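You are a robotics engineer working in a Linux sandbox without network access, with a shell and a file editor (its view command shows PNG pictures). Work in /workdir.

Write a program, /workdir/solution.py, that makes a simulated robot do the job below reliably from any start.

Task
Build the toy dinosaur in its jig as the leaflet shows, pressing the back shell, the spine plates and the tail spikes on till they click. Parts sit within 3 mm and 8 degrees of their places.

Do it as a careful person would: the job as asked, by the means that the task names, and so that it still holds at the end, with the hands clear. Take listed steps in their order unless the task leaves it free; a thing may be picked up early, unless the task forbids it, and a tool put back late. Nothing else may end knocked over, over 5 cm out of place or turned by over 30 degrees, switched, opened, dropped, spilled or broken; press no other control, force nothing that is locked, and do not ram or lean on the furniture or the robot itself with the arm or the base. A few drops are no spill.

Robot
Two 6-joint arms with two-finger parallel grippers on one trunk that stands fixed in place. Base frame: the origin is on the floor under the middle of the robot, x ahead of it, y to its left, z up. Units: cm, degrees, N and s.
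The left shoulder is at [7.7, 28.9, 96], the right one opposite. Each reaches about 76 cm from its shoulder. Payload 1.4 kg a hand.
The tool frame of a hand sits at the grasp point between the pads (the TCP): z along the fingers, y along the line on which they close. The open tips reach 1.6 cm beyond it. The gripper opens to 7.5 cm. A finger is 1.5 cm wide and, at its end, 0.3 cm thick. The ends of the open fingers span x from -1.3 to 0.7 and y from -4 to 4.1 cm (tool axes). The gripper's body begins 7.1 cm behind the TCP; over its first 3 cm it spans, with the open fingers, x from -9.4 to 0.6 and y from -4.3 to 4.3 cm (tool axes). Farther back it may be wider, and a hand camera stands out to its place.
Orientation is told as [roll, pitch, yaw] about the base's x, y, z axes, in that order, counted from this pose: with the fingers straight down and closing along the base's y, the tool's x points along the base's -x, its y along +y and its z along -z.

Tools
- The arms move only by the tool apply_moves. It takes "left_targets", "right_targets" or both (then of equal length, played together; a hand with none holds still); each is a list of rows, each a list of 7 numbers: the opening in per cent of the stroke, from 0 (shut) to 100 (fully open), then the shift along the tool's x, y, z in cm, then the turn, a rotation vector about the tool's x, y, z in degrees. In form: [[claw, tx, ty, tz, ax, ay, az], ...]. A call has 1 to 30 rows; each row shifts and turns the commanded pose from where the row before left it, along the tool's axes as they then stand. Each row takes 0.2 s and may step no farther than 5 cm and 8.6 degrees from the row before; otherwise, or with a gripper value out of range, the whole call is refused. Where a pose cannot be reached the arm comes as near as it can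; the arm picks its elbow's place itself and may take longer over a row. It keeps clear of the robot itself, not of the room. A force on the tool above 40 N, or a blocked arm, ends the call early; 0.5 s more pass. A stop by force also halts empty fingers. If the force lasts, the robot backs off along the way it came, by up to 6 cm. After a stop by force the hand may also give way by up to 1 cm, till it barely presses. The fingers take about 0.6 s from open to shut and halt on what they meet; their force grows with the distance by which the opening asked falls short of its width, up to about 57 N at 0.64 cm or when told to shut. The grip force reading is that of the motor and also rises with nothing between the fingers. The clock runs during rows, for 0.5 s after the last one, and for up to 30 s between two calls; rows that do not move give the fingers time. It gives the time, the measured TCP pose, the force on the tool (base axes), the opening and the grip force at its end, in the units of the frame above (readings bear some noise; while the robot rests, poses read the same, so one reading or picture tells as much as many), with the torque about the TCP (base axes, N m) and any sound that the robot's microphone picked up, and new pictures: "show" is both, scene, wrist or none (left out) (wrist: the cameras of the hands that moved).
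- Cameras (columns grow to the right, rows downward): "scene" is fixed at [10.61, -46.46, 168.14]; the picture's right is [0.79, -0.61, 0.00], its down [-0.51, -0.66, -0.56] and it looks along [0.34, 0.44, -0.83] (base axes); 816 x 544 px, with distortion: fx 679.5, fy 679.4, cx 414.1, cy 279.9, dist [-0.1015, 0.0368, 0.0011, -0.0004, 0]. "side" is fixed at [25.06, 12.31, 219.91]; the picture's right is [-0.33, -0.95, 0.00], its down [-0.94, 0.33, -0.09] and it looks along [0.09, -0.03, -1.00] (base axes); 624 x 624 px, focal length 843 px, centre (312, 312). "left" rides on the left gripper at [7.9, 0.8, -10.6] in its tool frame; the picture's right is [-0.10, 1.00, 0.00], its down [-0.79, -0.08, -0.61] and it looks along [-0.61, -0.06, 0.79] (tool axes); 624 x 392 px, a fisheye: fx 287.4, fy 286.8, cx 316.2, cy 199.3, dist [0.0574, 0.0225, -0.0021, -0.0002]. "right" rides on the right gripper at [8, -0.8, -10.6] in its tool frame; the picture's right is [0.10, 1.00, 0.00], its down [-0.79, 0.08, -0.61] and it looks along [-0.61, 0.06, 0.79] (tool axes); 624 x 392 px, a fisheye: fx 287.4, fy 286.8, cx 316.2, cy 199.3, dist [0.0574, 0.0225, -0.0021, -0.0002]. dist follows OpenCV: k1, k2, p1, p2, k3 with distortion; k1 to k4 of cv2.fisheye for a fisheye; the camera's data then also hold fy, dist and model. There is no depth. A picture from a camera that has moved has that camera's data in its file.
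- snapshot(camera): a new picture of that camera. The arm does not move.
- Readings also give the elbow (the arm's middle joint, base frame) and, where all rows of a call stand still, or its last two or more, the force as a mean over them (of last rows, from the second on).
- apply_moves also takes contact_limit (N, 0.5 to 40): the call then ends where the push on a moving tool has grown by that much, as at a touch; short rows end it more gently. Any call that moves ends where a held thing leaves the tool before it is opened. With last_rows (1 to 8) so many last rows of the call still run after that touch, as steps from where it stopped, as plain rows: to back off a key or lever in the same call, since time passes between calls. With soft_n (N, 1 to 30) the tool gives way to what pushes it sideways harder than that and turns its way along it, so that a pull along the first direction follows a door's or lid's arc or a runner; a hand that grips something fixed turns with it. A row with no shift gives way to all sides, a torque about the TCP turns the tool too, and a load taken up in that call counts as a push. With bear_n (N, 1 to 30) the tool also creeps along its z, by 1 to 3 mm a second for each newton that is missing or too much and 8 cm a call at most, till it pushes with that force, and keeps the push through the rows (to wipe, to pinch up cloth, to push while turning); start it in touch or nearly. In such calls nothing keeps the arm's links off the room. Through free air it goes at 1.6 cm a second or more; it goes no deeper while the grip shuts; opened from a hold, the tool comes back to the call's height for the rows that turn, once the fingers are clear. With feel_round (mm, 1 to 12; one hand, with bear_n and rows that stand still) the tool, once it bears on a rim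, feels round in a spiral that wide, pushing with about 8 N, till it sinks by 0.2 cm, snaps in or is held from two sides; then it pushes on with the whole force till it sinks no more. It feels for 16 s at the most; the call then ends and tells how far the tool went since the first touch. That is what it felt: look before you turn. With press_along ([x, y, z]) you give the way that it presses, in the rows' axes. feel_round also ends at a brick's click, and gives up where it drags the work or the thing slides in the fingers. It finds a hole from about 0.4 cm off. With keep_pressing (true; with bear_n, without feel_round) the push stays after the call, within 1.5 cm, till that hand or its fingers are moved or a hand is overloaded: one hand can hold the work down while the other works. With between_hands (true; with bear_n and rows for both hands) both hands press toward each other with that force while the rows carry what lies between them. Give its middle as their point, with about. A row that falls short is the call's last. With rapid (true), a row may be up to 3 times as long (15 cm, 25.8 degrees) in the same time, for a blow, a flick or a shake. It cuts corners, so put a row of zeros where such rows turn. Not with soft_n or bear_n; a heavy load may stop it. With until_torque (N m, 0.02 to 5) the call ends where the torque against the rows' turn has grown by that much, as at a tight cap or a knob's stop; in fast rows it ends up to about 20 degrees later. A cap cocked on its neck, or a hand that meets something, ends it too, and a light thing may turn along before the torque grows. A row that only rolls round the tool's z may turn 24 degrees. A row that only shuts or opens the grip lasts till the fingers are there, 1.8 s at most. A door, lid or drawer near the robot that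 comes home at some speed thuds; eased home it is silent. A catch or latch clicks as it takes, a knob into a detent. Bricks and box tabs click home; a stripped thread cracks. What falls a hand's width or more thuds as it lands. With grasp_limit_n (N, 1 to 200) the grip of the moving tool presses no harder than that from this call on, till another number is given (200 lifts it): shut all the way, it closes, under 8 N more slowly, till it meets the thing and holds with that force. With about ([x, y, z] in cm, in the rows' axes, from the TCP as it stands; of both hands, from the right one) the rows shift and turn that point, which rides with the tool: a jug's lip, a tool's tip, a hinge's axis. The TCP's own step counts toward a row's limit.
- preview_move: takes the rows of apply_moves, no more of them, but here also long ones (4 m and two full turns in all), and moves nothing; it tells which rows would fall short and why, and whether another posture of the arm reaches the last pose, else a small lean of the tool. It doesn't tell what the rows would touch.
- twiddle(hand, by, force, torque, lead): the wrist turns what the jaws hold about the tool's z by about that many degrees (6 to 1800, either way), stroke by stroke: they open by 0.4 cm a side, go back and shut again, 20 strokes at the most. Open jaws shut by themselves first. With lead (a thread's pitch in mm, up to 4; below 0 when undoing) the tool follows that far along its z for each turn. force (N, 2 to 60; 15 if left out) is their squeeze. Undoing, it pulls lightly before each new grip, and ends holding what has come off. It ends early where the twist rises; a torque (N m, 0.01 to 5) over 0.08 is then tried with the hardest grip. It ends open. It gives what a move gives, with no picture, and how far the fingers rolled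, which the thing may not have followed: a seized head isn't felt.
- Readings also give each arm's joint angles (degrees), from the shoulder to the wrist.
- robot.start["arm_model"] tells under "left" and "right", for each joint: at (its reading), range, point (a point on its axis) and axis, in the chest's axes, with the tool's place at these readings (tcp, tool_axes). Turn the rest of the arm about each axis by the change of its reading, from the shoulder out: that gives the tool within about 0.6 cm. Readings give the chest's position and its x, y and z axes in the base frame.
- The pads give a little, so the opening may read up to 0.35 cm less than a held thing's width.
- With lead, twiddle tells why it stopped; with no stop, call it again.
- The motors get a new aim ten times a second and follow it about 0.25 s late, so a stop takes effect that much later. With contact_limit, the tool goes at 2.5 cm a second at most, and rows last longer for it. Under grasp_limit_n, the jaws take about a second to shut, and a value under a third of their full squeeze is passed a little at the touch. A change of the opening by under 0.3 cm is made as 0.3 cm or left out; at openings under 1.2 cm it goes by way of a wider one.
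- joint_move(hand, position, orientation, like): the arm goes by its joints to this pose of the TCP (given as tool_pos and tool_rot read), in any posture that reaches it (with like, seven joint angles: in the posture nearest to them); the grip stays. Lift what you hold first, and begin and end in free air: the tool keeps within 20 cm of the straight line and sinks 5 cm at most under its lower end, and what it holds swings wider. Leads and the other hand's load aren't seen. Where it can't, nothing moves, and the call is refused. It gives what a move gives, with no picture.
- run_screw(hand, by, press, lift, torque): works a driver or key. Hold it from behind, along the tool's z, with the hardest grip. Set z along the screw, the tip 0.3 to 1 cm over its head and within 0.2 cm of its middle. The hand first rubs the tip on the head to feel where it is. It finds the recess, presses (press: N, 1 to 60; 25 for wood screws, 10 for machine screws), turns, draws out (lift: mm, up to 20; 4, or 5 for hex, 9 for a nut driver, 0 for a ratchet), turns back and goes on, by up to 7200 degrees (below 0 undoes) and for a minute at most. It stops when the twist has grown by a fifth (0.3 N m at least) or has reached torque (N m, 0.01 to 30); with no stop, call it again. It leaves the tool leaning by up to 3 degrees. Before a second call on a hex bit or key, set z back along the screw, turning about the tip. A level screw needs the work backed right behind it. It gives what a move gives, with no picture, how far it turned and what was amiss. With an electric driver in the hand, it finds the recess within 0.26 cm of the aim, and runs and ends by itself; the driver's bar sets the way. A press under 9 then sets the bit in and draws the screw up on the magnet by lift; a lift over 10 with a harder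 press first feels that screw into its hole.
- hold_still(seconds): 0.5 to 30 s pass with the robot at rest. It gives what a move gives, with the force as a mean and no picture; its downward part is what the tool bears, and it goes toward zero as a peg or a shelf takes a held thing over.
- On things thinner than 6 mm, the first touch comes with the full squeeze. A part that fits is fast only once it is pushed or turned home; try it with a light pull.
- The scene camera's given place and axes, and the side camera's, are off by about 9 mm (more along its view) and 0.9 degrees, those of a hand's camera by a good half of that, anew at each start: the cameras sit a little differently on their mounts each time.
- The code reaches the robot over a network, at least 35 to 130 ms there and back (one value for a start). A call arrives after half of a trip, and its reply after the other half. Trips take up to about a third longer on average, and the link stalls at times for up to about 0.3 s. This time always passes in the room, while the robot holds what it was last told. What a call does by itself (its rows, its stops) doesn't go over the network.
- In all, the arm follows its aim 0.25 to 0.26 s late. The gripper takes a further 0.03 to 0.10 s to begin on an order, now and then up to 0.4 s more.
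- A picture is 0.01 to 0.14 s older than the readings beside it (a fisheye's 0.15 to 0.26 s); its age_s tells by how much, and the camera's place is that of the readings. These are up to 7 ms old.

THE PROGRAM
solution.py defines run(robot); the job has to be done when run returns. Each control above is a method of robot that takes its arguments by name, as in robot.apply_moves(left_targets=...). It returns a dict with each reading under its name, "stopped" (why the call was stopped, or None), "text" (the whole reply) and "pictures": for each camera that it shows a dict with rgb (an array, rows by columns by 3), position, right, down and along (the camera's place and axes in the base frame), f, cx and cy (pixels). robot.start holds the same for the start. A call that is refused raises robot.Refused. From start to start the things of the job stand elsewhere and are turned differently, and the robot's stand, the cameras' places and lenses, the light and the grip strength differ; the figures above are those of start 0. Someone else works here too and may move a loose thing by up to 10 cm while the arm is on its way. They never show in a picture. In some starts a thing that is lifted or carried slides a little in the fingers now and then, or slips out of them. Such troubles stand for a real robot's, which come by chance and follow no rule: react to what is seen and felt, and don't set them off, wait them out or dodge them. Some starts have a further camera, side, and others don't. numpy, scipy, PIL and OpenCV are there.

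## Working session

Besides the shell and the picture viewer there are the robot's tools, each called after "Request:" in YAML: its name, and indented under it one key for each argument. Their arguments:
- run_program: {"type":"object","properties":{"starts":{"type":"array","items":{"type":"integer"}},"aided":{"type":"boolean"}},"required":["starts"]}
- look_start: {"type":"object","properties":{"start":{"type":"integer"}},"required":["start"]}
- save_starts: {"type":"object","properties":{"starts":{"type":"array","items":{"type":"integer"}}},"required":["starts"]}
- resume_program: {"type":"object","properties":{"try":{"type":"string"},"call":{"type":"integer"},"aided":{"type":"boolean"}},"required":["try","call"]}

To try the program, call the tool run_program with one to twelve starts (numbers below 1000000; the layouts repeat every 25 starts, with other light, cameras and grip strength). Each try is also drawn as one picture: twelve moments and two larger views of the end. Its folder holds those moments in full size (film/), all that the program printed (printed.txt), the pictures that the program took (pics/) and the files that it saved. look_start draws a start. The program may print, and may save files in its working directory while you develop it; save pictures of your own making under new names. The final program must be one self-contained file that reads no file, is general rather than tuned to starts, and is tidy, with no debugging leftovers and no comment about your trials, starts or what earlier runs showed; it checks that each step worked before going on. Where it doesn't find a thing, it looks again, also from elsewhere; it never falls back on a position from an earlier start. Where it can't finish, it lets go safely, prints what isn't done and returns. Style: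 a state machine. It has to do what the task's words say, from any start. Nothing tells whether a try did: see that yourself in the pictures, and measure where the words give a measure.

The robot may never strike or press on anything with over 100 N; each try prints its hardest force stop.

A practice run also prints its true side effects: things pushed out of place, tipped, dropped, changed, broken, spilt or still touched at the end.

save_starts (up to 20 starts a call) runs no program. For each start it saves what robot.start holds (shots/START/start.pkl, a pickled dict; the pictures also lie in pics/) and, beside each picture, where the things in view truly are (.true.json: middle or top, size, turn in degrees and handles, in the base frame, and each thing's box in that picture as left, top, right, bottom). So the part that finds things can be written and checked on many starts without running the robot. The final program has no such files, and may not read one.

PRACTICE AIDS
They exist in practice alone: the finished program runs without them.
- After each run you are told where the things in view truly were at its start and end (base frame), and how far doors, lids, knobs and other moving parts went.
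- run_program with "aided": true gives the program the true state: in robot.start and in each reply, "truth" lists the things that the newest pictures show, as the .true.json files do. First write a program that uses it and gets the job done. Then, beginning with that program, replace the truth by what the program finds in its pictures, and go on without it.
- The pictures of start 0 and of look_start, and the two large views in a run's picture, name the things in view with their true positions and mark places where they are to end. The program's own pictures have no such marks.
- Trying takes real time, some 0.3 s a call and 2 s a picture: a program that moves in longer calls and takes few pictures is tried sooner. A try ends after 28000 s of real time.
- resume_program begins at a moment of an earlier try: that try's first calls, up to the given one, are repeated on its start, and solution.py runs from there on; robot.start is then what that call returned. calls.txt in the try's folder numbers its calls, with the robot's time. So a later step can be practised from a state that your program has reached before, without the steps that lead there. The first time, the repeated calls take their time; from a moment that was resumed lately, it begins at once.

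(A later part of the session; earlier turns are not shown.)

```bash
cd /workdir && cat src/e_arm.py src/j_skills.py
```

```text
# ---------------------------------------------------------------- arms

JOINT_STIFFNESS = np.radians([8000, 8000, 8000, 1000, 1000, 1000])  # N cm per degree
JOINT_FRICTION = np.array([0.18, 0.55, 0.35, 0.45, 0.2, 0.25])  # degrees by which a joint trails
GEAR_PLAY = 0.15
STROKE = 7.5
ROW_SHIFT, ROW_TURN = 3.5, 8.0
BALL_RADII = np.array([5, 6, 5, 4.7, 4.7, 5, 4.6, 4.2, 8, 4.5, 2])
LINK_BALLS = slice(0, 8)


class Calibration:
    """Where the tool truly is at given joint readings: a Kalman filter on the arm's flaws.

    Each joint has an offset, a passing drift, a flex under gravity and gear play.
    The arm's base and the tool each have a small twist besides.
    """

    DRIFT = np.array([0.1, 0.1, 0.12, 0.2, 0.15, 0.15])

    def __init__(self, chain, base):
        self.chain, self.base, self.tip = chain, base, np.eye(4)
        self.flaws = np.array([np.zeros(6), np.zeros(6), [0, 0.02, 0.015, 0.05, 0.05, 0],
                               [-GEAR_PLAY, 0, 0, 0, -0.07, -0.05]])
        self.covariance = np.diag(np.r_[0.8, 0.8, 0.8, 3, 3, 3, self.DRIFT, 0, 0.01, 0.01, 0.02, 0.02, 0,
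                                        0.04, 0, 0, 0, 0.04, 0.04, 2.5, 2.5, 1.2, 0.4, 0.8, 1.5,
                                        0.15, 0.15, 0.15, 0.4, 0.4, 0.4] ** 2)
        self.angles, self.play = chain.home, np.zeros(6)

    def _terms(self, angles):
        tool, points, axes = self.chain.joints(angles)
        masses = np.repeat((tool[..., :3, 3] - 9 * tool[..., :3, 2])[..., None, :], 6, -2)
        masses[..., 1, :] = (masses[..., 1, :] + points[..., 2, :]) / 2
        load = (axes * np.cross(masses - points, -Z)).sum(-1)
        return np.stack(np.broadcast_arrays(1.0, 1.0, load, self.play), -2)

    def _bend(self, angles):
        return (self.flaws * self._terms(angles)).sum(-2)

    def tool(self, angles):
        return self.base @ self.chain.forward(angles + self._bend(angles)) @ self.tip

    def balls(self, angles):
        """The centres of balls, of BALL_RADII, that cover the arm's links and its hand."""
        tool, points, _ = self.chain.joints(angles + self._bend(angles))
        shoulder, elbow, wrist, motor = np.moveaxis(points[..., 1:5, :], -2, 0)
        hand = np.moveaxis(carry(tool, [(-4.4, 0, -16.6), (-4.4, 0, -7), (0, 0, -1), (8, 0, -10.6)]), -2, 0)
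        centres = [(shoulder + elbow) / 2, *np.linspace(elbow, wrist, 5), hand[0] + 6.5 * unit(motor - hand[0]), *hand]
        return carry(self.base, np.stack(centres, -2))

    def solve(self, goal, near=None):
        """Joint readings that put the tool at a pose in the world, and by how much they miss it."""
        bent, miss = self.chain.solve(inverse(self.base) @ goal @ inverse(self.tip), near)
        return bent - self._bend(bent - self._bend(bent)), miss

    def advance(self, angles):
        """Takes in a new reading."""
        moved, self.angles = angles - self.angles, angles
        self.play = np.clip(self.play + moved / GEAR_PLAY, -1, 1)
        keep = np.ones(len(self.covariance))
        keep[6:12] = np.exp(-np.abs(moved) / 10 - 0.02)
        self.flaws[1] *= keep[6:12]
        self.covariance *= np.outer(keep, keep)
        self.covariance[6:12, 6:12] += np.diag(self.DRIFT ** 2 * (1 - keep[6:12] ** 2))

    def _sensitivity(self):
        tool, shoulder = self.tool(self.angles), carry(self.base, self.chain.points[0])
        jacobian = np.kron(np.eye(2), self.base[:3, :3]) @ self.chain.jacobian(self.angles + self._bend(self.angles))[1]
        base = np.eye(6)
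        base[:3, 3:] = np.radians(np.cross(np.eye(3), tool[:3, 3] - shoulder)).T
        return np.hstack([*(jacobian * term for term in self._terms(self.angles)), base,
                          np.kron(np.eye(2), tool[:3, :3])])

    def doubt(self):
        """The covariance of the tool's pose."""
        sensitivity = self._sensitivity()
        return sensitivity @ self.covariance @ sensitivity.T

    def learn(self, tool, covariance):
        """Takes in the tool's pose as fitted to a picture, with doubt() as its prior."""
        doubt = self.doubt()
        gain = self.covariance @ self._sensitivity().T @ np.linalg.inv(doubt)
        self.covariance -= gain @ (doubt - covariance) @ gain.T
        for _ in range(3):
            step = gain @ twist_between(self.tool(self.angles), tool)
            self.flaws += step[:24].reshape(4, 6)
            self.base = twisted(self.base, step[24:30], carry(self.base, self.chain.points[0]))
            self.tip = self.tip @ pose(step[30:33], rotation(step[33:]))


def camera_pose(picture):
    left, _, right = np.linalg.svd(np.array([picture["right"], picture["down"], picture["along"]]).T)
    return pose(picture["position"], left @ right)


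class Arm:
    """Moves one hand by its joints and keeps track of where it is and what it holds."""

    def __init__(self, robot, side, base):
        self.robot, self.side = robot, side
        self.chain = Chain(robot.start, side)
        self.calibration = Calibration(self.chain, base)
        self.mount = inverse(read_pose(robot.start, side)) @ camera_pose(robot.start["pictures"][side])
        self.balance = np.zeros(2)
        self.opening = STROKE
        self.held = self.grasp = self.partner = None
        self.sag, self.drag = np.zeros(6), np.zeros(6)
        self.clicks = 0
        self.read(robot.start)
        self.command = self.angles

    @property
    def angles(self):
        return self.calibration.angles

    @property
    def pose(self):
        """The tool's pose in the world, as last seen and carried on by the readings."""
        return self.calibration.tool(self.angles)

    def read(self, reply):
        self.reply, self.width = reply, reply[self.side + "_width"]
        self.clicks += "click" in str(reply.get("heard"))
        rough = np.array(reply[self.side + "_joint angles"])[MOTORS]
        self.calibration.advance(self.chain.solve(read_pose(reply, self.side), rough)[0])

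    def solve(self, goal):
        return self.calibration.solve(goal, self.angles)[0]

    def follow(self, postures, pace=1.0, **options):
        """Commands the joints through these postures. Returns whether they got to the last."""
        rows, reached = [], []
        for posture in postures:
            start = reached[-1] if reached else self.command
            count = 1
            while True:
                between = np.linspace(start, posture, count + 1)
                frames = self.chain.forward(between)
                steps = [inverse(a) @ b for a, b in zip(frames, frames[1:])]
                steps = np.array([np.r_[step[:3, 3], rotation_vector(step[:3, :3])] for step in steps])
                excess = (np.linalg.norm(steps.reshape(-1, 2, 3), axis=2) / [ROW_SHIFT, ROW_TURN]).max() / pace
                if excess <= 1:
                    break
                count = int(count * excess) + 1
            rows += [[100 * self.opening / STROKE, *step] for step in steps.round(5).tolist()]
            reached += list(between[1:])
        for first in range(0, len(rows), 30):
            self.read(self.robot.apply_moves(**{self.side + "_targets": rows[first:first + 30]},
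                                             **{"show": "none", **options}))
            self.command = reached[min(first + 30, len(rows)) - 1]
            if self.reply["stopped"] or "out of reach" in self.reply["text"]:
                self.command = self.angles + self.sag
                return False
        return True

    def resync(self):
        """In free air, makes the robot's commanded pose the one that is reckoned with here."""
        frame = self.chain.forward(self.command)
        rot = frame @ DOWN
        turns = np.degrees([np.arctan2(rot[2, 1], rot[2, 2]), -np.arcsin(rot[2, 0]), np.arctan2(rot[1, 0], rot[0, 0])])
        self.read(self.robot.joint_move(hand=self.side, position=frame[:3, 3].tolist(), orientation=turns.tolist(),
                                        like=np.insert(self.command, 2, 0).tolist()))

    def line(self, goal):
        """Postures along the straight line from the tool's pose to the goal."""
        twist = twist_between(self.pose, goal)
        count = int(max(length(twist[:3]) / 1.5, length(twist[3:]) / 6)) + 1
        return self.solve(np.array([blend(self.pose, goal, (k + 1) / count) for k in range(count)]))

    def go(self, postures, gain=0.5, **options):
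        """Goes through the postures, commanding ahead by what the joints lose to friction and sag."""
        commands, last = [], self.angles
        for posture in postures:
            self.drag = np.clip(self.drag + (posture - last) / 0.3, -1, 1)
            commands.append(posture + self.sag + self.drag * JOINT_FRICTION)
            last = posture
        arrived = self.follow(commands, **options)
        if arrived:
            self.sag += gain * (last - self.angles)
        return arrived

    def step(self, goal, **options):
        """Goes straight to a pose in the world."""
        return self.go(self.line(goal), **options)

    def pushing(self, force, point):
        """By how much the command must lead the joints to press with a force at a point of the tool."""
        tool, jacobian = self.chain.jacobian(self.angles)
        force = self.calibration.base[:3, :3].T @ force
        torque = np.cross(tool[:3, :3] @ point, force)
        return (np.degrees(force @ jacobian[:3]) + torque @ jacobian[3:]) / JOINT_STIFFNESS

    def grip(self, opening, **options):
        self.opening = float(np.clip(opening, 0, STROKE))
        return self.follow([self.command] * 2, **options)

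    def view(self):
        """A new picture, from where the camera is believed to be."""
        self.follow([self.command], show="wrist")
        view = View(self.reply["pictures"][self.side], self.pose @ self.mount, self.balance)
        view.pivot = inverse(self.mount)[:3, 3]
        view.riders = gripper(inverse(self.mount), self.width)
        view.prior = (view.pose, np.linalg.inv(self.calibration.doubt()))
        return view

    def calibrate_mount(self):
        """Finds where the camera sits on the hand, from the fingers at several openings."""
        weights = stiffness(0.5, 0.4)
        for opening in (STROKE, 5.0, 3.0, 1.5):
            self.grip(opening)
            view = self.view()
            view.pose, view.riders = self.mount, []
            view.prior = (self.mount, weights)
            fingers = gripper(np.eye(4), self.width)
            fit([(view, finger) for finger in fingers[:2]], [view], fingers, (20, 10, 4, 3))
            self.mount, weights = view.pose, np.linalg.inv(view.covariance)


# ---------------------------------------------------------------- skills

FEELERS = [np.zeros(3)] * 2 + [radius * rotation(Z * angle) @ X for radius, turn in ((0.1, 0), (0.2, 30))
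                               for angle in turn + np.array([0, 180, 120, 300, 60, 240])]
PRESSES = (6, 10, 14, 18, 22, 26, 30)


class Mishap(Exception):
    """Something did not go as planned."""


class Hand:
    """The things that one arm does with parts, each checked by eye or by feel."""

    def __init__(self, arm, scene):
        self.arm, self.scene = arm, scene
        self.grip_width = self.glimpse = None

    def check(self, arrived):
        arm, part = self.arm, self.arm.held
        if part is not None and arm.width < min(0.5 * self.grip_width, self.grip_width - 0.15):
            part.pose, arm.held = arm.pose @ arm.grasp, None
            self.scene.forget(part)
            raise Mishap(f"the {part.name} slipped out")
        if not arrived:
            raise Mishap(arm.reply["stopped"] or "the arm found no way")

    def travel(self, angles):
        self.check(travel(self.arm, angles, self.scene))

    def slide(self, goal, stride=1.2):
        """Goes straight to a pose in short steps, each of which corrects the last."""
        start = self.arm.pose
        count = int(length(twist_between(start, goal)[:3]) / stride) + 1
        for k in range(count):
            self.check(self.arm.step(blend(start, goal, (k + 1) / count)))

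    def settle(self, goal, across, upward=0.15, point=(0, 0, 0), tries=6):
        """Steps to the goal till a point of the tool lies this near to where it should."""
        for _ in range(tries):
            miss = twist_between(self.arm.pose, goal, point)
            if length(miss[:2]) < across and abs(miss[2]) < upward and length(miss[3:]) < 1:
                return
            self.check(self.arm.step(goal))

    def rise(self, height):
        self.slide(shifted(self.arm.pose, way_up(self.arm.pose) * height), 1.5)

    def study(self, part):
        view = self.scene.look(self.arm, part)
        if part.quality < 0.4:
            self.scene.forget(part)
            raise Mishap(f"the {part.name} is not where it should be")
        return view

    def in_hand(self, view):
        """The held part's pose in the tool's frame, as a picture shows it."""
        arm, tool = self.arm, view.pose @ inverse(self.arm.mount)
        part, view.riders = Part(arm.held.name, tool @ arm.grasp), gripper(inverse(arm.mount), arm.width)
        part.prior = (part.pose, stiffness([0.5, 0.04, 0.5], [1, 10, 1], tool[:3, :3]))
        quality = support(fit([(view, part)], [part], self.scene.bodies(arm.held), (12, 6, 3, 3)))
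        return inverse(tool) @ part.pose, quality

    def watch_load(self, *parts):
        """Looks at these parts and at how the held one has slid in the fingers."""
        arm = self.arm
        glimpse, quality = self.in_hand(self.scene.look(arm, *parts))
        centre, sight = arm.held.shape.centre, unit(carry(glimpse, arm.held.shape.centre) - arm.mount[:3, 3])
        slip = twist_between(self.glimpse, glimpse, centre)
        note('  held %.2f' % quality, show(slip), 'w', arm.width)  # dev
        if length(slip[:3]) < 0.25:
            slip[:3] -= sight * (slip[:3] @ sight)
        if quality > 0.3 and (length(slip[:3]) > 0.06 or length(slip[3:]) > 3):
            arm.grasp, self.glimpse = twisted(arm.grasp, slip, carry(arm.grasp, centre)), glimpse

    def take(self, part, grasp):
        """Picks a part up."""
        def above(height):
            tool = part.pose @ grasp.frame
            return shifted(tool, way_up(tool) * height)

        arm, hover = self.arm, hover_height(part, part.pose, grasp, part.site)
        near = sunk_depth(part, part.pose, above(0)) + 0.5
        arm.grip(grasp.opening)
        self.travel(arm.calibration.solve(above(hover))[0])
        if self.scene.review(self.study(part), part):
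            raise Mishap("something has been moved")
        self.slide(above(near), 2.0)
        self.settle(above(near), 0.15, 0.3)
        self.slide(above(0.4), 0.8)
        self.study(part)
        self.settle(above(0), 0.08, 0.08)
        note('  at grasp', show(twist_between(above(0), arm.pose)))  # dev
        arm.grip(0)
        note('  width', arm.width, 'of', grasp.width, 'force', arm.reply[arm.side + '_grasp_force'])  # dev
        if not max(0.15, grasp.width - 0.6) < arm.width < grasp.width + 0.4:
            arm.grip(grasp.opening)
            self.scene.forget(part)
            raise Mishap(f"the fingers missed the {part.name}")
        view = self.scene.look(arm, part)
        arm.held, arm.grasp, self.grip_width = part, inverse(arm.pose) @ part.pose, arm.width
        self.glimpse, quality = self.in_hand(view)
        note('  grasp', show(twist_between(inverse(grasp.frame), arm.grasp, grasp.centre)), 'glimpse %.2f' % quality, show(twist_between(arm.grasp, self.glimpse, grasp.centre)))  # dev
        part.move_to(part.pose)
        self.rise(1.0)
        self.rise(hover - 1.0)
        self.watch_load()

    def relax(self, sag):
        """Stops pushing, and stays where it is."""
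        self.arm.sag = sag.copy()
        self.check(self.arm.go([self.arm.angles], 0))

    def let_go(self, grasp, frame, site):
        arm, part = self.arm, self.arm.held
        arm.held = None
        part.move_to(frame, site)
        arm.grip(grasp.opening)
        self.rise(0.6)
        self.rise(hover_height(part, frame, grasp, site) - 0.6)

    def set_down(self, grasp, frame):
        """Puts the held part on the mat."""
        def above(height):
            return shifted(frame, Z * height) @ inverse(arm.grasp)

        arm, part = self.arm, self.arm.held
        self.travel(arm.calibration.solve(above(hover_height(part, frame, grasp, None)))[0])
        self.watch_load()
        self.slide(above(0.6), 1.5)
        self.watch_load()
        self.settle(above(0.3), 0.2, 0.1)
        sag = arm.sag.copy()
        self.slide(above(-0.15), 0.16)
        note('  down', show(twist_between(above(0), arm.pose)))  # dev
        self.relax(sag)
        self.let_go(grasp, frame, None)
        part.lies_flat = True
        self.study(part)

    def insert(self, grasp, site):
        """Lowers the held part into a site, presses it home if it belongs there, and lets go."""
        def above(height, offset=(0, 0, 0)):
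            return shifted(site.pose, Z * height + offset) @ inverse(arm.grasp)

        def miss():
            return twist_between(site.pose, arm.pose @ arm.grasp, entry.key)

        arm, part, entry = self.arm, self.arm.held, ENTRIES[self.arm.held.name]
        hosts = [] if site.host is None else [site.host.part]
        aside, near, arm.clicks = site.pose[:3, 0] * entry.aside, entry.depth + 0.3, 0
        self.travel(arm.calibration.solve(above(hover_height(part, site.pose, grasp, site), aside))[0])
        self.watch_load(*hosts)
        self.slide(above(near + 0.4, aside))
        for offset in FEELERS:
            self.watch_load(*hosts)
            key, offset = carry(arm.grasp, entry.key), site.pose[:3, :3] @ offset
            self.settle(above(near, offset), 0.05, 0.1, key)
            sag, trace = arm.sag.copy(), [miss()]
            for height in np.arange(near - 0.15, -0.25, -0.15):
                self.check(arm.step(above(height, offset)))
                trace.append(miss())
                if miss()[2] > height + 0.4:
                    break
            note('  descent', ' '.join('%.0f,%.0f,%.0f' % tuple(10 * t[:3] * [10, 10, 1]) for t in trace), show(miss()))  # dev
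            if miss()[2] < 0.3:
                break
            self.relax(sag)
            self.slide(above(near + 0.1, offset))
        else:
            raise Mishap(f"the {part.name} does not go in")
        self.relax(sag)
        clicked = site.clicks and site.kind == part.name and self.press(key)
        self.relax(sag)
        note('  seated', show(miss()))  # dev
        self.let_go(grasp, site.pose, site)
        self.study(part)
        site.done = site.kind == part.name and clicked == site.clicks

    def press(self, point):
        """Presses down harder and harder till there is a click. Returns whether there was."""
        arm, resting = self.arm, self.arm.command
        start = arm.pose  # dev
        for force in PRESSES:
            self.check(arm.follow([resting + arm.pushing(-Z * force, point)] * 2))
            note('  press', force, show(twist_between(start, arm.pose, point)), arm.reply[arm.side + '_wrist_force'], arm.reply.get('heard'))  # dev
            if arm.clicks:
                break
        self.check(arm.follow([resting] * 2))
        return arm.clicks > 0
```

```bash
cd /workdir && cat src/a_geometry.py src/b2_leaflet.py src/d_kinematics.py src/f_routes.py
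```

```text
"""Builds the toy dinosaur in its jig.

Units are cm, degrees, N and s; poses are 4 x 4 matrices. The "world" frame has
its origin on the mat under the jig's cradle, and the head end of the jig at +y.
"""
import collections
import functools
import itertools

import cv2
import numpy as np
from scipy import ndimage
from scipy.spatial import ConvexHull


# ---------------------------------------------------------------- geometry

X, Y, Z = np.eye(3)
DOWN = np.diag([-1.0, 1, -1, 1])


def unit(v):
    v = np.asarray(v, float)
    return v / np.maximum(np.linalg.norm(v, axis=-1, keepdims=True), 1e-12)


def length(v):
    return float(np.linalg.norm(v))


def rotation(vector):
    """The matrix of a rotation vector given in degrees."""
    return cv2.Rodrigues(np.radians(np.asarray(vector, float)))[0]


def rotation_vector(rot):
    """The rotation vector of a matrix, in degrees."""
    axis = np.array([rot[2, 1] - rot[1, 2], rot[0, 2] - rot[2, 0], rot[1, 0] - rot[0, 1]]) / 2
    sine, cosine = length(axis), (np.trace(rot) - 1) / 2
    if sine < 1e-4 and cosine < 0:
        return np.degrees(cv2.Rodrigues(np.ascontiguousarray(rot))[0].ravel())
    return axis * np.degrees(np.arctan2(sine, cosine)) / max(sine, 1e-12)


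def pose(position=(0, 0, 0), rot=None):
    out = np.eye(4)
    out[:3, 3] = position
    if rot is not None:
        out[:3, :3] = rot
    return out


def turned(vector):
    return pose(rot=rotation(vector))


def inverse(frame):
    return np.linalg.inv(frame)


def carry(frame, points):
    """The points moved by a frame, or by each of several frames."""
    shift = frame[:3, 3] if frame.ndim == 2 else frame[:, None, :3, 3]
    return np.asarray(points, float) @ frame[..., :3, :3].swapaxes(-1, -2) + shift


def shifted(frame, shift):
    return pose(shift) @ frame


def twisted(frame, twist, pivot):
    """The frame shifted by twist[:3] and turned by twist[3:] about a world point."""
    rot = rotation(twist[3:])
    return pose(pivot + twist[:3] + rot @ (frame[:3, 3] - pivot), rot @ frame[:3, :3])


def twist_between(start, end, point=(0, 0, 0)):
    """Shift of a point riding on the frame, and turn, from start to end in world axes."""
    return np.r_[carry(end, point) - carry(start, point),
                 rotation_vector(end[:3, :3] @ start[:3, :3].T)]


def blend(start, end, share):
    return twisted(start, twist_between(start, end) * share, start[:3, 3])


def angle_between(a, b):
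    return float(np.degrees(np.arccos(np.clip(unit(a) @ unit(b), -1, 1))))


def turn_onto(a, b):
    """The least turn that lays one direction onto another."""
    axis = np.cross(a, b)
    return angle_between(a, b) * unit(axis if length(axis) > 1e-9 else np.cross(a, (0.6, 0.8, 0)))


def heading(vector):
    return float(np.degrees(np.arctan2(vector[1], vector[0])))


def stiffness(shift, turn, axes=None):
    """The weight matrix of a pose known to these spreads (cm, degrees) along given axes."""
    spread = np.r_[np.broadcast_to(shift, 3), np.broadcast_to(turn, 3)]
    basis = np.kron(np.eye(2), np.eye(3) if axes is None else axes)
    return basis @ np.diag(spread ** -2.0) @ basis.T


class Shape:
    """A union of painted convex pieces. Rims are outlines of faces that border on a hollow."""

    def __init__(self, pieces, rims=()):
        vertices, planes, edges, sides, paints = [], [], [], [], []
        for points, paint in pieces:
            hull = ConvexHull(points)
            first = sum(map(len, vertices))
            face, corner = np.nonzero(hull.neighbors > np.arange(len(hull.simplices))[:, None])
            normals = hull.equations[np.c_[face, hull.neighbors[face, corner]], :3]
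            bent = (normals[:, 0] * normals[:, 1]).sum(1) < 1 - 1e-9
            ends = hull.simplices[face[:, None], (corner[:, None] + [1, 2]) % 3]
            edges.append(ends[bent] + first)
            sides.append(normals[bent])
            paints.append(np.full(bent.sum(), paint))
            planes.append(np.unique(hull.equations.round(6), axis=0))
            vertices.append(np.asarray(points, float))
        self.paints = np.array([paint for _, paint in pieces])
        self.centres = np.array([(v.min(0) + v.max(0)) / 2 for v in vertices])
        self.radii = np.array([np.linalg.norm(v - c, axis=1).max()
                               for v, c in zip(vertices, self.centres)])
        most = max(map(len, planes))
        self.planes = np.array([np.resize(p, (most, 4)) for p in planes], np.float32)
        self.corners, self.breaks = np.vstack(vertices), np.cumsum([len(v) for v in vertices[:-1]], dtype=int)
        self.bounds = np.array([self.corners.min(0), self.corners.max(0)])
        self.centre = self.bounds.mean(0)
        self.radius = np.linalg.norm(self.corners - self.centre, axis=1).max()
        solid_edges = sum(map(len, edges))
        for line, normal in rims:
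            line = np.asarray(line, float)
            index = np.arange(len(line) - 1) + sum(map(len, vertices))
            away = unit(np.cross(np.diff(line, axis=0), normal))
            edges.append(np.c_[index, index + 1])
            sides.append(np.stack([np.broadcast_to(normal, away.shape), away], 1))
            paints.append(np.full(len(index), pieces[0][1]))
            vertices.append(line)
        self.vertices, self.edges = np.vstack(vertices), np.vstack(edges)
        self.sides, self.edge_paints = np.vstack(sides), np.concatenate(paints)
        self.is_rim = np.arange(len(self.edges)) >= solid_edges

    def skin(self):
        """Points along the edges, a few millimetres apart."""
        points = np.vstack([np.linspace(a, b, int(length(b - a) / 0.4) + 2)
                            for a, b in self.vertices[self.edges[~self.is_rim]]])
        points = points[np.argsort(-np.linalg.norm(points - self.centre, axis=1))]
        return points[np.unique((points * 12 / np.sqrt(8 * self.radius)).round(), axis=0, return_index=True)[1]]

    def first_hit(self, eye, rays):
        """Distance to, and paint of, what each unit ray from the eye meets first."""
        depth, paint = np.full(len(rays), np.inf), np.full(len(rays), -1)
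        to_centre = self.centres - eye
        ahead = rays @ to_centre.T
        spare = (to_centre ** 2).sum(1) - self.radii ** 2
        ray, piece = np.nonzero((spare < 0) | (ahead > 0) & (ahead ** 2 > spare))
        if len(ray):
            height = (self.planes[..., :3] @ eye + self.planes[..., 3]).astype(np.float32)[piece]
            slope = (self.planes[piece, :, :3] @ rays[ray, :, None].astype(np.float32))[..., 0]
            cross = -height / np.where(slope == 0, 1e-9, slope)
            enter = np.where(slope < 0, cross, -np.inf).max(1)
            leave = np.where(slope >= 0, cross, np.inf).min(1)
            hit = np.nonzero((enter < leave) & (enter > 0))[0]
            hit = hit[np.argsort(-enter[hit])]
            depth[ray[hit]], paint[ray[hit]] = enter[hit], self.paints[piece[hit]]
        return depth, paint

    def clearance(self, points, limit):
        """A lower bound of each point's distance from the shape, cut off at the limit."""
        out = np.full(len(points), float(limit))
        apart = ((points[:, None] - self.centres) ** 2).sum(2)
        point, piece = np.nonzero(apart < (self.radii + limit) ** 2)
        if len(point):
            planes = self.planes[piece]
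            height = (planes[..., :3] @ points[point, :, None].astype(np.float32))[..., 0]
            np.minimum.at(out, point, (height + planes[..., 3]).max(1))
        return out


class Body:
    """A shape at a pose. Fitting moves it about its pivot, held by its prior."""

    def __init__(self, shape, frame, name=""):
        self.shape, self.pose, self.name = shape, frame, name
        self.pivot = shape.centre
        self.prior = None

    @property
    def centre(self):
        return carry(self.pose, self.shape.centre)


# ---------------------------------------------------------------- what the leaflet shows

# Per kind of part, how it goes home: the point of it that has to be steered, the height over its seat at
# which it first meets the site, the height at which it is clear of everything there, and by how much it
# stands off along its own x in between.
Entry = collections.namedtuple("Entry", "key depth clear aside")
ENTRIES = {"belly": Entry((0, 0, -2), 0.6, 1.5, 0), "leg": Entry((-0.3, 0, 4.35), 1.15, 4.9, 0.6),
           "head": Entry((-0.3, 0, 1.05), 1.4, 1.7, 0.5), "tail": Entry((-0.3, 0, 1.05), 1.4, 1.7, 0.5),
           "back": Entry((0, 0, -0.6), 0.6, 1.0, 0), "spike": Entry((0, 0, -0.63), 0.63, 0.63, 0),
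           **{kind: Entry((0, 0, -0.7), 0.7, 0.7, 0) for kind in PLATES}}


class Site:
    """A place for a part: on the bench, or on the part that sits in another site."""

    def __init__(self, name, kind, host, position, yaw=0, clicks=False):
        self.name, self.kind, self.host, self.clicks = name, kind, host, clicks
        self.local = pose(position, rotation(Z * yaw))
        self.part, self.done = None, False

    @property
    def pose(self):
        if self.host is None:
            return self.local
        return (self.host.pose if self.host.part is None else self.host.part.pose) @ self.local

    def takes(self, kind):
        """Whether a part of this kind can be put here now. Any plate stands in any slot."""
        fits = kind == self.kind or kind in PLATES and self.kind in (None, *PLATES)
        return fits and self.part is None and (self.host is None or self.host.done)


def make_steps():
    """The leaflet's steps, each a list of sites that may be filled in any order."""
    small, medium, large = PLATES
    belly = Site("belly shell", "belly", None, (0, 0, 5.87), 90)
    legs = [Site("leg", "leg", belly, (x, 2.75 * side, -4.87), 90 * side) for x in (3.2, -3.2) for side in (1, -1)]
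    head = Site("head", "head", belly, (6.85, 0, -1.67))
    tail = Site("tail", "tail", belly, (-6.85, 0, -1.67), 180)
    back = Site("back shell", "back", belly, (0, 0, 0), clicks=True)
    ridge = [Site(kind + " on the back", kind, back, (x, 0, z), clicks=True)
             for (x, z), kind in zip(BACK_SLOTS, (small, medium, large, medium, small))]
    ends = [Site(f"{kind} on the {host.name}", kind, host, (x, 0, z), clicks=True)
            for (x, z), kind, host in zip([NECK_SLOT, *TAIL_SLOTS], (small, medium, small), (head, tail, tail))]
    spikes = [Site("tail spike", "spike", tail, hole, clicks=True) for hole in CLUB_HOLES]
    return [[belly], legs, [head, tail], [back], ridge, ends, spikes]


def make_rack_slots():
    return [Site("rack", None, None, (x, -25.76 - 5 * k, 1.2), 90) for x in (5, 10.5) for k in range(4)]


# ---------------------------------------------------------------- kinematics

MOTORS = [0, 1, 3, 4, 5, 6]


def read_pose(reply, side):
    roll, pitch, yaw = reply[side + "_tool_rot"]
    return pose(reply[side + "_tool_pos"], rotation(Z * yaw) @ rotation(Y * pitch) @ rotation(X * roll)) @ DOWN


class Chain:
    """One arm's joints in the base frame. Angles and poses may come in batches."""

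    def __init__(self, start, side):
        model = start["arm_model"][side]
        chest = pose(start["chest position"], np.array(start["chest axes"]).T)
        self.home = np.array(model["at"])[MOTORS]
        self.low, self.high = np.array(model["range"])[MOTORS].T
        self.safe = (np.maximum(self.low + 4, [-180, -60, 28, -90, 25, -180]),
                     np.minimum(self.high - 4, [180, 110, 170, 90, 155, 180]))
        self.points = carry(chest, np.array(model["point"])[MOTORS])
        self.axes = unit(np.array(model["axis"])[MOTORS] @ chest[:3, :3].T)
        left, _, right = np.linalg.svd(np.array(model["tool_axes"]).T)
        self.tool = chest @ pose(model["tcp"], left @ right)
        self.generators = np.zeros((6, 4, 4))
        for generator, axis, point in zip(self.generators, self.axes, self.points):
            generator[:3, :3] = np.cross(np.eye(3), axis)
            generator[:3, 3] = np.cross(point, axis)

    def links(self, angles):
        """How each of the six links has moved from the home posture."""
        turn = np.radians(angles - self.home)[..., None, None]
        links = np.eye(4) + np.sin(turn) * self.generators + (1 - np.cos(turn)) * (self.generators @ self.generators)
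        for k in range(1, 6):
            links[..., k, :, :] = links[..., k - 1, :, :] @ links[..., k, :, :]
        return links

    def forward(self, angles):
        return self.links(angles)[..., 5, :, :] @ self.tool

    def joints(self, angles):
        """The tool's pose, and a point on and the direction of each joint's axis."""
        links = self.links(angles)
        points = (links[..., :3, :3] @ self.points[..., None])[..., 0] + links[..., :3, 3]
        return links[..., 5, :, :] @ self.tool, points, (links[..., :3, :3] @ self.axes[..., None])[..., 0]

    def jacobian(self, angles):
        """The tool's pose, and its shift (cm) and turn (degrees) per degree of each joint."""
        tool, points, axes = self.joints(angles)
        shift = np.radians(np.cross(axes, tool[..., None, :3, 3] - points))
        return tool, np.concatenate([shift, axes], -1).swapaxes(-1, -2)

    def solve(self, goal, angles=None, limits=None, turn_weight=0.3):
        """Joint angles for the goal, and by how much (about in cm) they miss it."""
        if angles is None:
            angles = self.first_guess(goal)
        low, high = limits or (self.low, self.high)
        scale = np.repeat([1, turn_weight], 3)
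        for _ in range(14):
            tool, jacobian = self.jacobian(angles)
            turn = np.cross(tool[..., :3, :3], goal[..., :3, :3], axis=-2).sum(-1) / 2
            miss = np.concatenate([goal[..., :3, 3] - tool[..., :3, 3], np.degrees(turn)], -1) * scale
            if np.abs(miss).max() < 1e-4:
                break
            across = (jacobian * scale[:, None]).swapaxes(-1, -2)
            pull = across @ miss[..., None]
            free = ~np.where(pull[..., 0] < 0, angles <= low, angles >= high)[..., None]
            across = across * free
            step = np.linalg.solve(across @ across.swapaxes(-1, -2) + 2e-5 * np.eye(6), pull * free)[..., 0]
            step *= np.minimum(1, 25 / np.maximum(np.abs(step).max(-1, keepdims=True), 1e-9))
            angles = np.clip(angles + step, low, high)
        flipped = (tool[..., :3, :3] * goal[..., :3, :3]).sum((-1, -2)) < 1
        return angles, np.linalg.norm(miss, axis=-1) + 30 * flipped

    def first_guess(self, goal):
        """A posture near the goal: the arm swung toward the wrist, the hand rolled to suit."""
        wrist = goal[..., :3, 3] - 16.7 * goal[..., :3, 2] - 4.4 * goal[..., :3, 0] - self.points[0]
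        swing = np.arctan2(wrist[..., 1], wrist[..., 0])
        angles = np.zeros(swing.shape + (6,)) + [0, 40, 70, 60, 90, 0]
        angles[..., 0] = np.degrees(swing) * np.sign(self.axes[0, 2])
        outward = np.cos(swing) * goal[..., 0, 2] + np.sin(swing) * goal[..., 1, 2]
        angles[..., 3] -= np.degrees(np.arctan2(outward, -goal[..., 2, 2]))
        tool, _, axes = self.joints(angles)
        sine = (np.cross(tool[..., :3, 1], goal[..., :3, 1]) * axes[..., 5, :]).sum(-1)
        angles[..., 5] = np.degrees(np.arctan2(sine, (tool[..., :3, 1] * goal[..., :3, 1]).sum(-1)))
        return np.clip(angles, self.low, self.high)


# ---------------------------------------------------------------- room and routes

def make_finger_points():
    """Points on the finger at +y, close together near its tip."""
    levels, points, z = np.array(FINGER_LEVELS)[::-1].T, [], FINGER_LEVELS[0][0]
    while z > levels[0, 0]:
        spacing = 0.3 + 0.13 * (FINGER_LEVELS[0][0] - z)
        back, inner, outer = (np.interp(z, levels[0], column) for column in levels[1:])
        points += [(x, y, z) for x in np.linspace(back, 0.45, int((0.45 - back) / spacing) + 2) for y in (inner, outer)]
        z -= spacing
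    return np.array(points)


FINGER_POINTS = make_finger_points()
PALM_POINTS = np.array([(x, y, z) for x in np.linspace(-9.4, 0.7, 7) for y in np.linspace(-4.4, 4.4, 6)
                        for z in (-6.9, -11) if z > -7 or abs(y) > 4 or x < -9])
WRIST_POINTS = np.vstack([level(z, 3.2, 3.2, 2, 8, -4.4) for z in (-13, -16, -20)])


def hand_points(arm, opening, load=None):
    """Points on the hand, its camera and its load (tool frame), and the room that each needs."""
    finger = FINGER_POINTS + Y * opening / 2
    points = np.vstack([finger, finger * [1, -1, 1], PALM_POINTS, WRIST_POINTS])
    needs = 0.07 * np.maximum(-points[:, 2], 0)
    rod = np.linspace(carry(arm.mount, -Z), (0, 0, -14), 5)
    carried = np.zeros((0, 3)) if load is None else load
    return np.vstack([points, rod, carried]), np.r_[needs, 2.0, np.full(4, 1.4), np.zeros(len(carried))]


def room(points, needs, bodies, limit=1.0):
    """For each set of points, the least gap between them and the table or the bodies, up to a limit."""
    gaps, reach = points[..., 2] - TABLE_Z, limit + needs.max()
    corners = box(*np.c_[points.min((0, 1)), points.max((0, 1))].ravel())
    for body in bodies:
        to_body, (low, high) = inverse(body.pose), body.shape.bounds + [[-reach], [reach]]
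        span = carry(to_body, corners)
        if (span.max(0) > low).all() and (span.min(0) < high).all():
            local = carry(to_body, points)
            near = ((local > low) & (local < high)).all(-1)
            gaps[near] = np.minimum(gaps[near], body.shape.clearance(local[near], reach))
    return np.minimum((gaps - needs).min(1), limit)


def room_from_robot(arm, angles):
    """For each posture, the gap between the hand and the robot's beam, shoulder and upper arm."""
    tools, joints, _ = arm.chain.joints(angles)
    hull = np.vstack([box(-0.4, 0.4, -4.1, 4.1, 1.6, 1.6)[::2], PALM.corners, WRIST_POINTS, arm.mount[:3, 3]])
    points = carry(tools, hull)
    beyond = np.abs(points - [0, 0, 81.2]) - [16.3, 44, 4.4]
    gaps = np.linalg.norm(np.maximum(beyond, 0), axis=-1) + np.minimum(beyond.max(-1), 0)
    for start, end, radius in ((joints[:, 0] - 4 * Z, joints[:, 0] + 4 * Z, 7.3), (joints[:, 1], joints[:, 2], 4.4)):
        offset, along = points - start[:, None], (end - start)[:, None]
        share = np.clip((offset * along).sum(-1) / (along * along).sum(-1), 0, 1)
        gaps = np.minimum(gaps, np.linalg.norm(offset - share[..., None] * along, axis=-1) - radius)
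    gaps[:, -1] -= 1.2
    return gaps.min(1)


def room_for_arm(arm, angles, scene):
    """For each posture, the least gap of the links to the fixtures and of the hand to the robot."""
    links = arm.calibration.balls(angles)[:, LINK_BALLS]
    return np.minimum(room(links, BALL_RADII[LINK_BALLS], scene.fixtures, 5.0), room_from_robot(arm, angles))


def room_from_partner(arm, angles):
    own, other = arm.calibration.balls(angles), arm.partner.calibration.balls(arm.partner.angles)
    return (np.linalg.norm(own[:, :, None] - other, axis=-1) - BALL_RADII - BALL_RADII[:, None]).min((1, 2))


def reach(arm, frames, scene):
    """Postures for poses in the world, and how awkward each is (inf where it is out of reach)."""
    angles, miss = arm.calibration.solve(frames)
    low, high = arm.chain.safe
    spare, gap = np.minimum(angles - low, high - angles), room_for_arm(arm, angles, scene)
    cost = (np.maximum(1 - spare / [10, 10, 25, 10, 20, 8], 0) ** 2).sum(1) + np.maximum(1 - gap / 3, 0) ** 2
    return angles, np.where((miss < 0.02) & (spare.min(1) > 0) & (gap > 0.6), cost, np.inf)


def find_route(arm, goal, scene):
    """Postures that lead to the goal through free air, as low as is safe; or None."""
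    load = None if arm.held is None else carry(arm.grasp, arm.held.shape.skin)
    points, needs = hand_points(arm, max(arm.opening, arm.width), load)
    ends, bodies = np.array([arm.angles, goal]), scene.bodies(arm.held)

    def gaps(postures):
        return np.min([room(carry(arm.calibration.tool(postures), points), needs, bodies, 2.0),
                       room_for_arm(arm, postures, scene) + 0.8, room_from_partner(arm, postures)], axis=0)

    def clear(route):
        marks = carry(arm.chain.forward(route), [(0, 0, 0), (9, 0, -10), (-9, 0, -10)])
        counts = np.linalg.norm(np.diff(marks, axis=0), axis=2).max(1) / 1.2 + 2
        path = np.vstack([np.linspace(a, b, int(n)) for a, b, n in zip(route, route[1:], counts)])
        away = np.linalg.norm(arm.chain.forward(path)[:, None, :3, 3] - marks[[0, -1], 0], axis=2)
        wanted = np.minimum((end_gaps + 0.25 * away).min(1), 1.8)
        return all((gaps(path[k::3]) >= wanted[k::3]).all() for k in range(min(3, len(path))))

    end_gaps = np.minimum(gaps(ends), 1.4) - 0.3
    chance = np.random.default_rng(0)
    for attempt in range(80):
        lift = min(2.5 * attempt, 12.5) + chance.uniform(-12, 8) * (attempt > 5)
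        shifts = Z * lift + chance.normal(0, 0.2 * attempt, (2, 3)) * [1, 1, 0.2] * (attempt > 5)
        frames = np.array([shifted(f, s) for f, s in zip(arm.chain.forward(ends), shifts)])
        route = np.vstack([ends[:1], arm.chain.solve(frames, ends, arm.chain.safe, 0.05)[0], ends[1:]])
        if clear(route):
            return route[1:]
    return None


def travel(arm, goal, scene):
    """Takes the arm to a posture by a free route. Returns whether it got there."""
    route = find_route(arm, goal, scene)
    return route is not None and arm.go(np.repeat(route, [2, 2, 1], axis=0))


def parking(arm, scene):
    """A folded posture, swung as far outward as the room allows."""
    postures = np.array([[swing, -12, 108, 62, 90, 0] for swing in range(-30, 31, 10)], float)
    return postures[np.argmax(np.minimum(room_for_arm(arm, postures, scene), 4.0))]


def viewpoints(arm, target, distance, scene):
    """Free postures from which the camera sees a point, the steep and easy ones first."""
    outward = heading(target - carry(arm.calibration.base, arm.chain.points[0]))
    sight = carry(arm.mount, distance * unit([0, -0.15, 1]))
    yaws, pitches = np.array(list(itertools.product(range(-90, 91, 30), range(30, -41, -10)))).T
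    frames = np.array([pose(target) @ turned(Z * (outward + yaw)) @ turned(Y * pitch) @ DOWN @ pose(-sight)
                       for yaw, pitch in zip(yaws, pitches)])
    angles, cost = reach(arm, frames, scene)
    points, needs = hand_points(arm, STROKE)
    free = np.minimum(room(carry(frames, points), needs, scene.bodies(), 2.5), room_for_arm(arm, angles, scene))
    cost += np.where(free < 2.5, np.inf, ((pitches - 30) / 25) ** 2 + (yaws / 70) ** 2)
    return [(cost[k], angles[k]) for k in np.argsort(cost) if np.isfinite(cost[k])]
```

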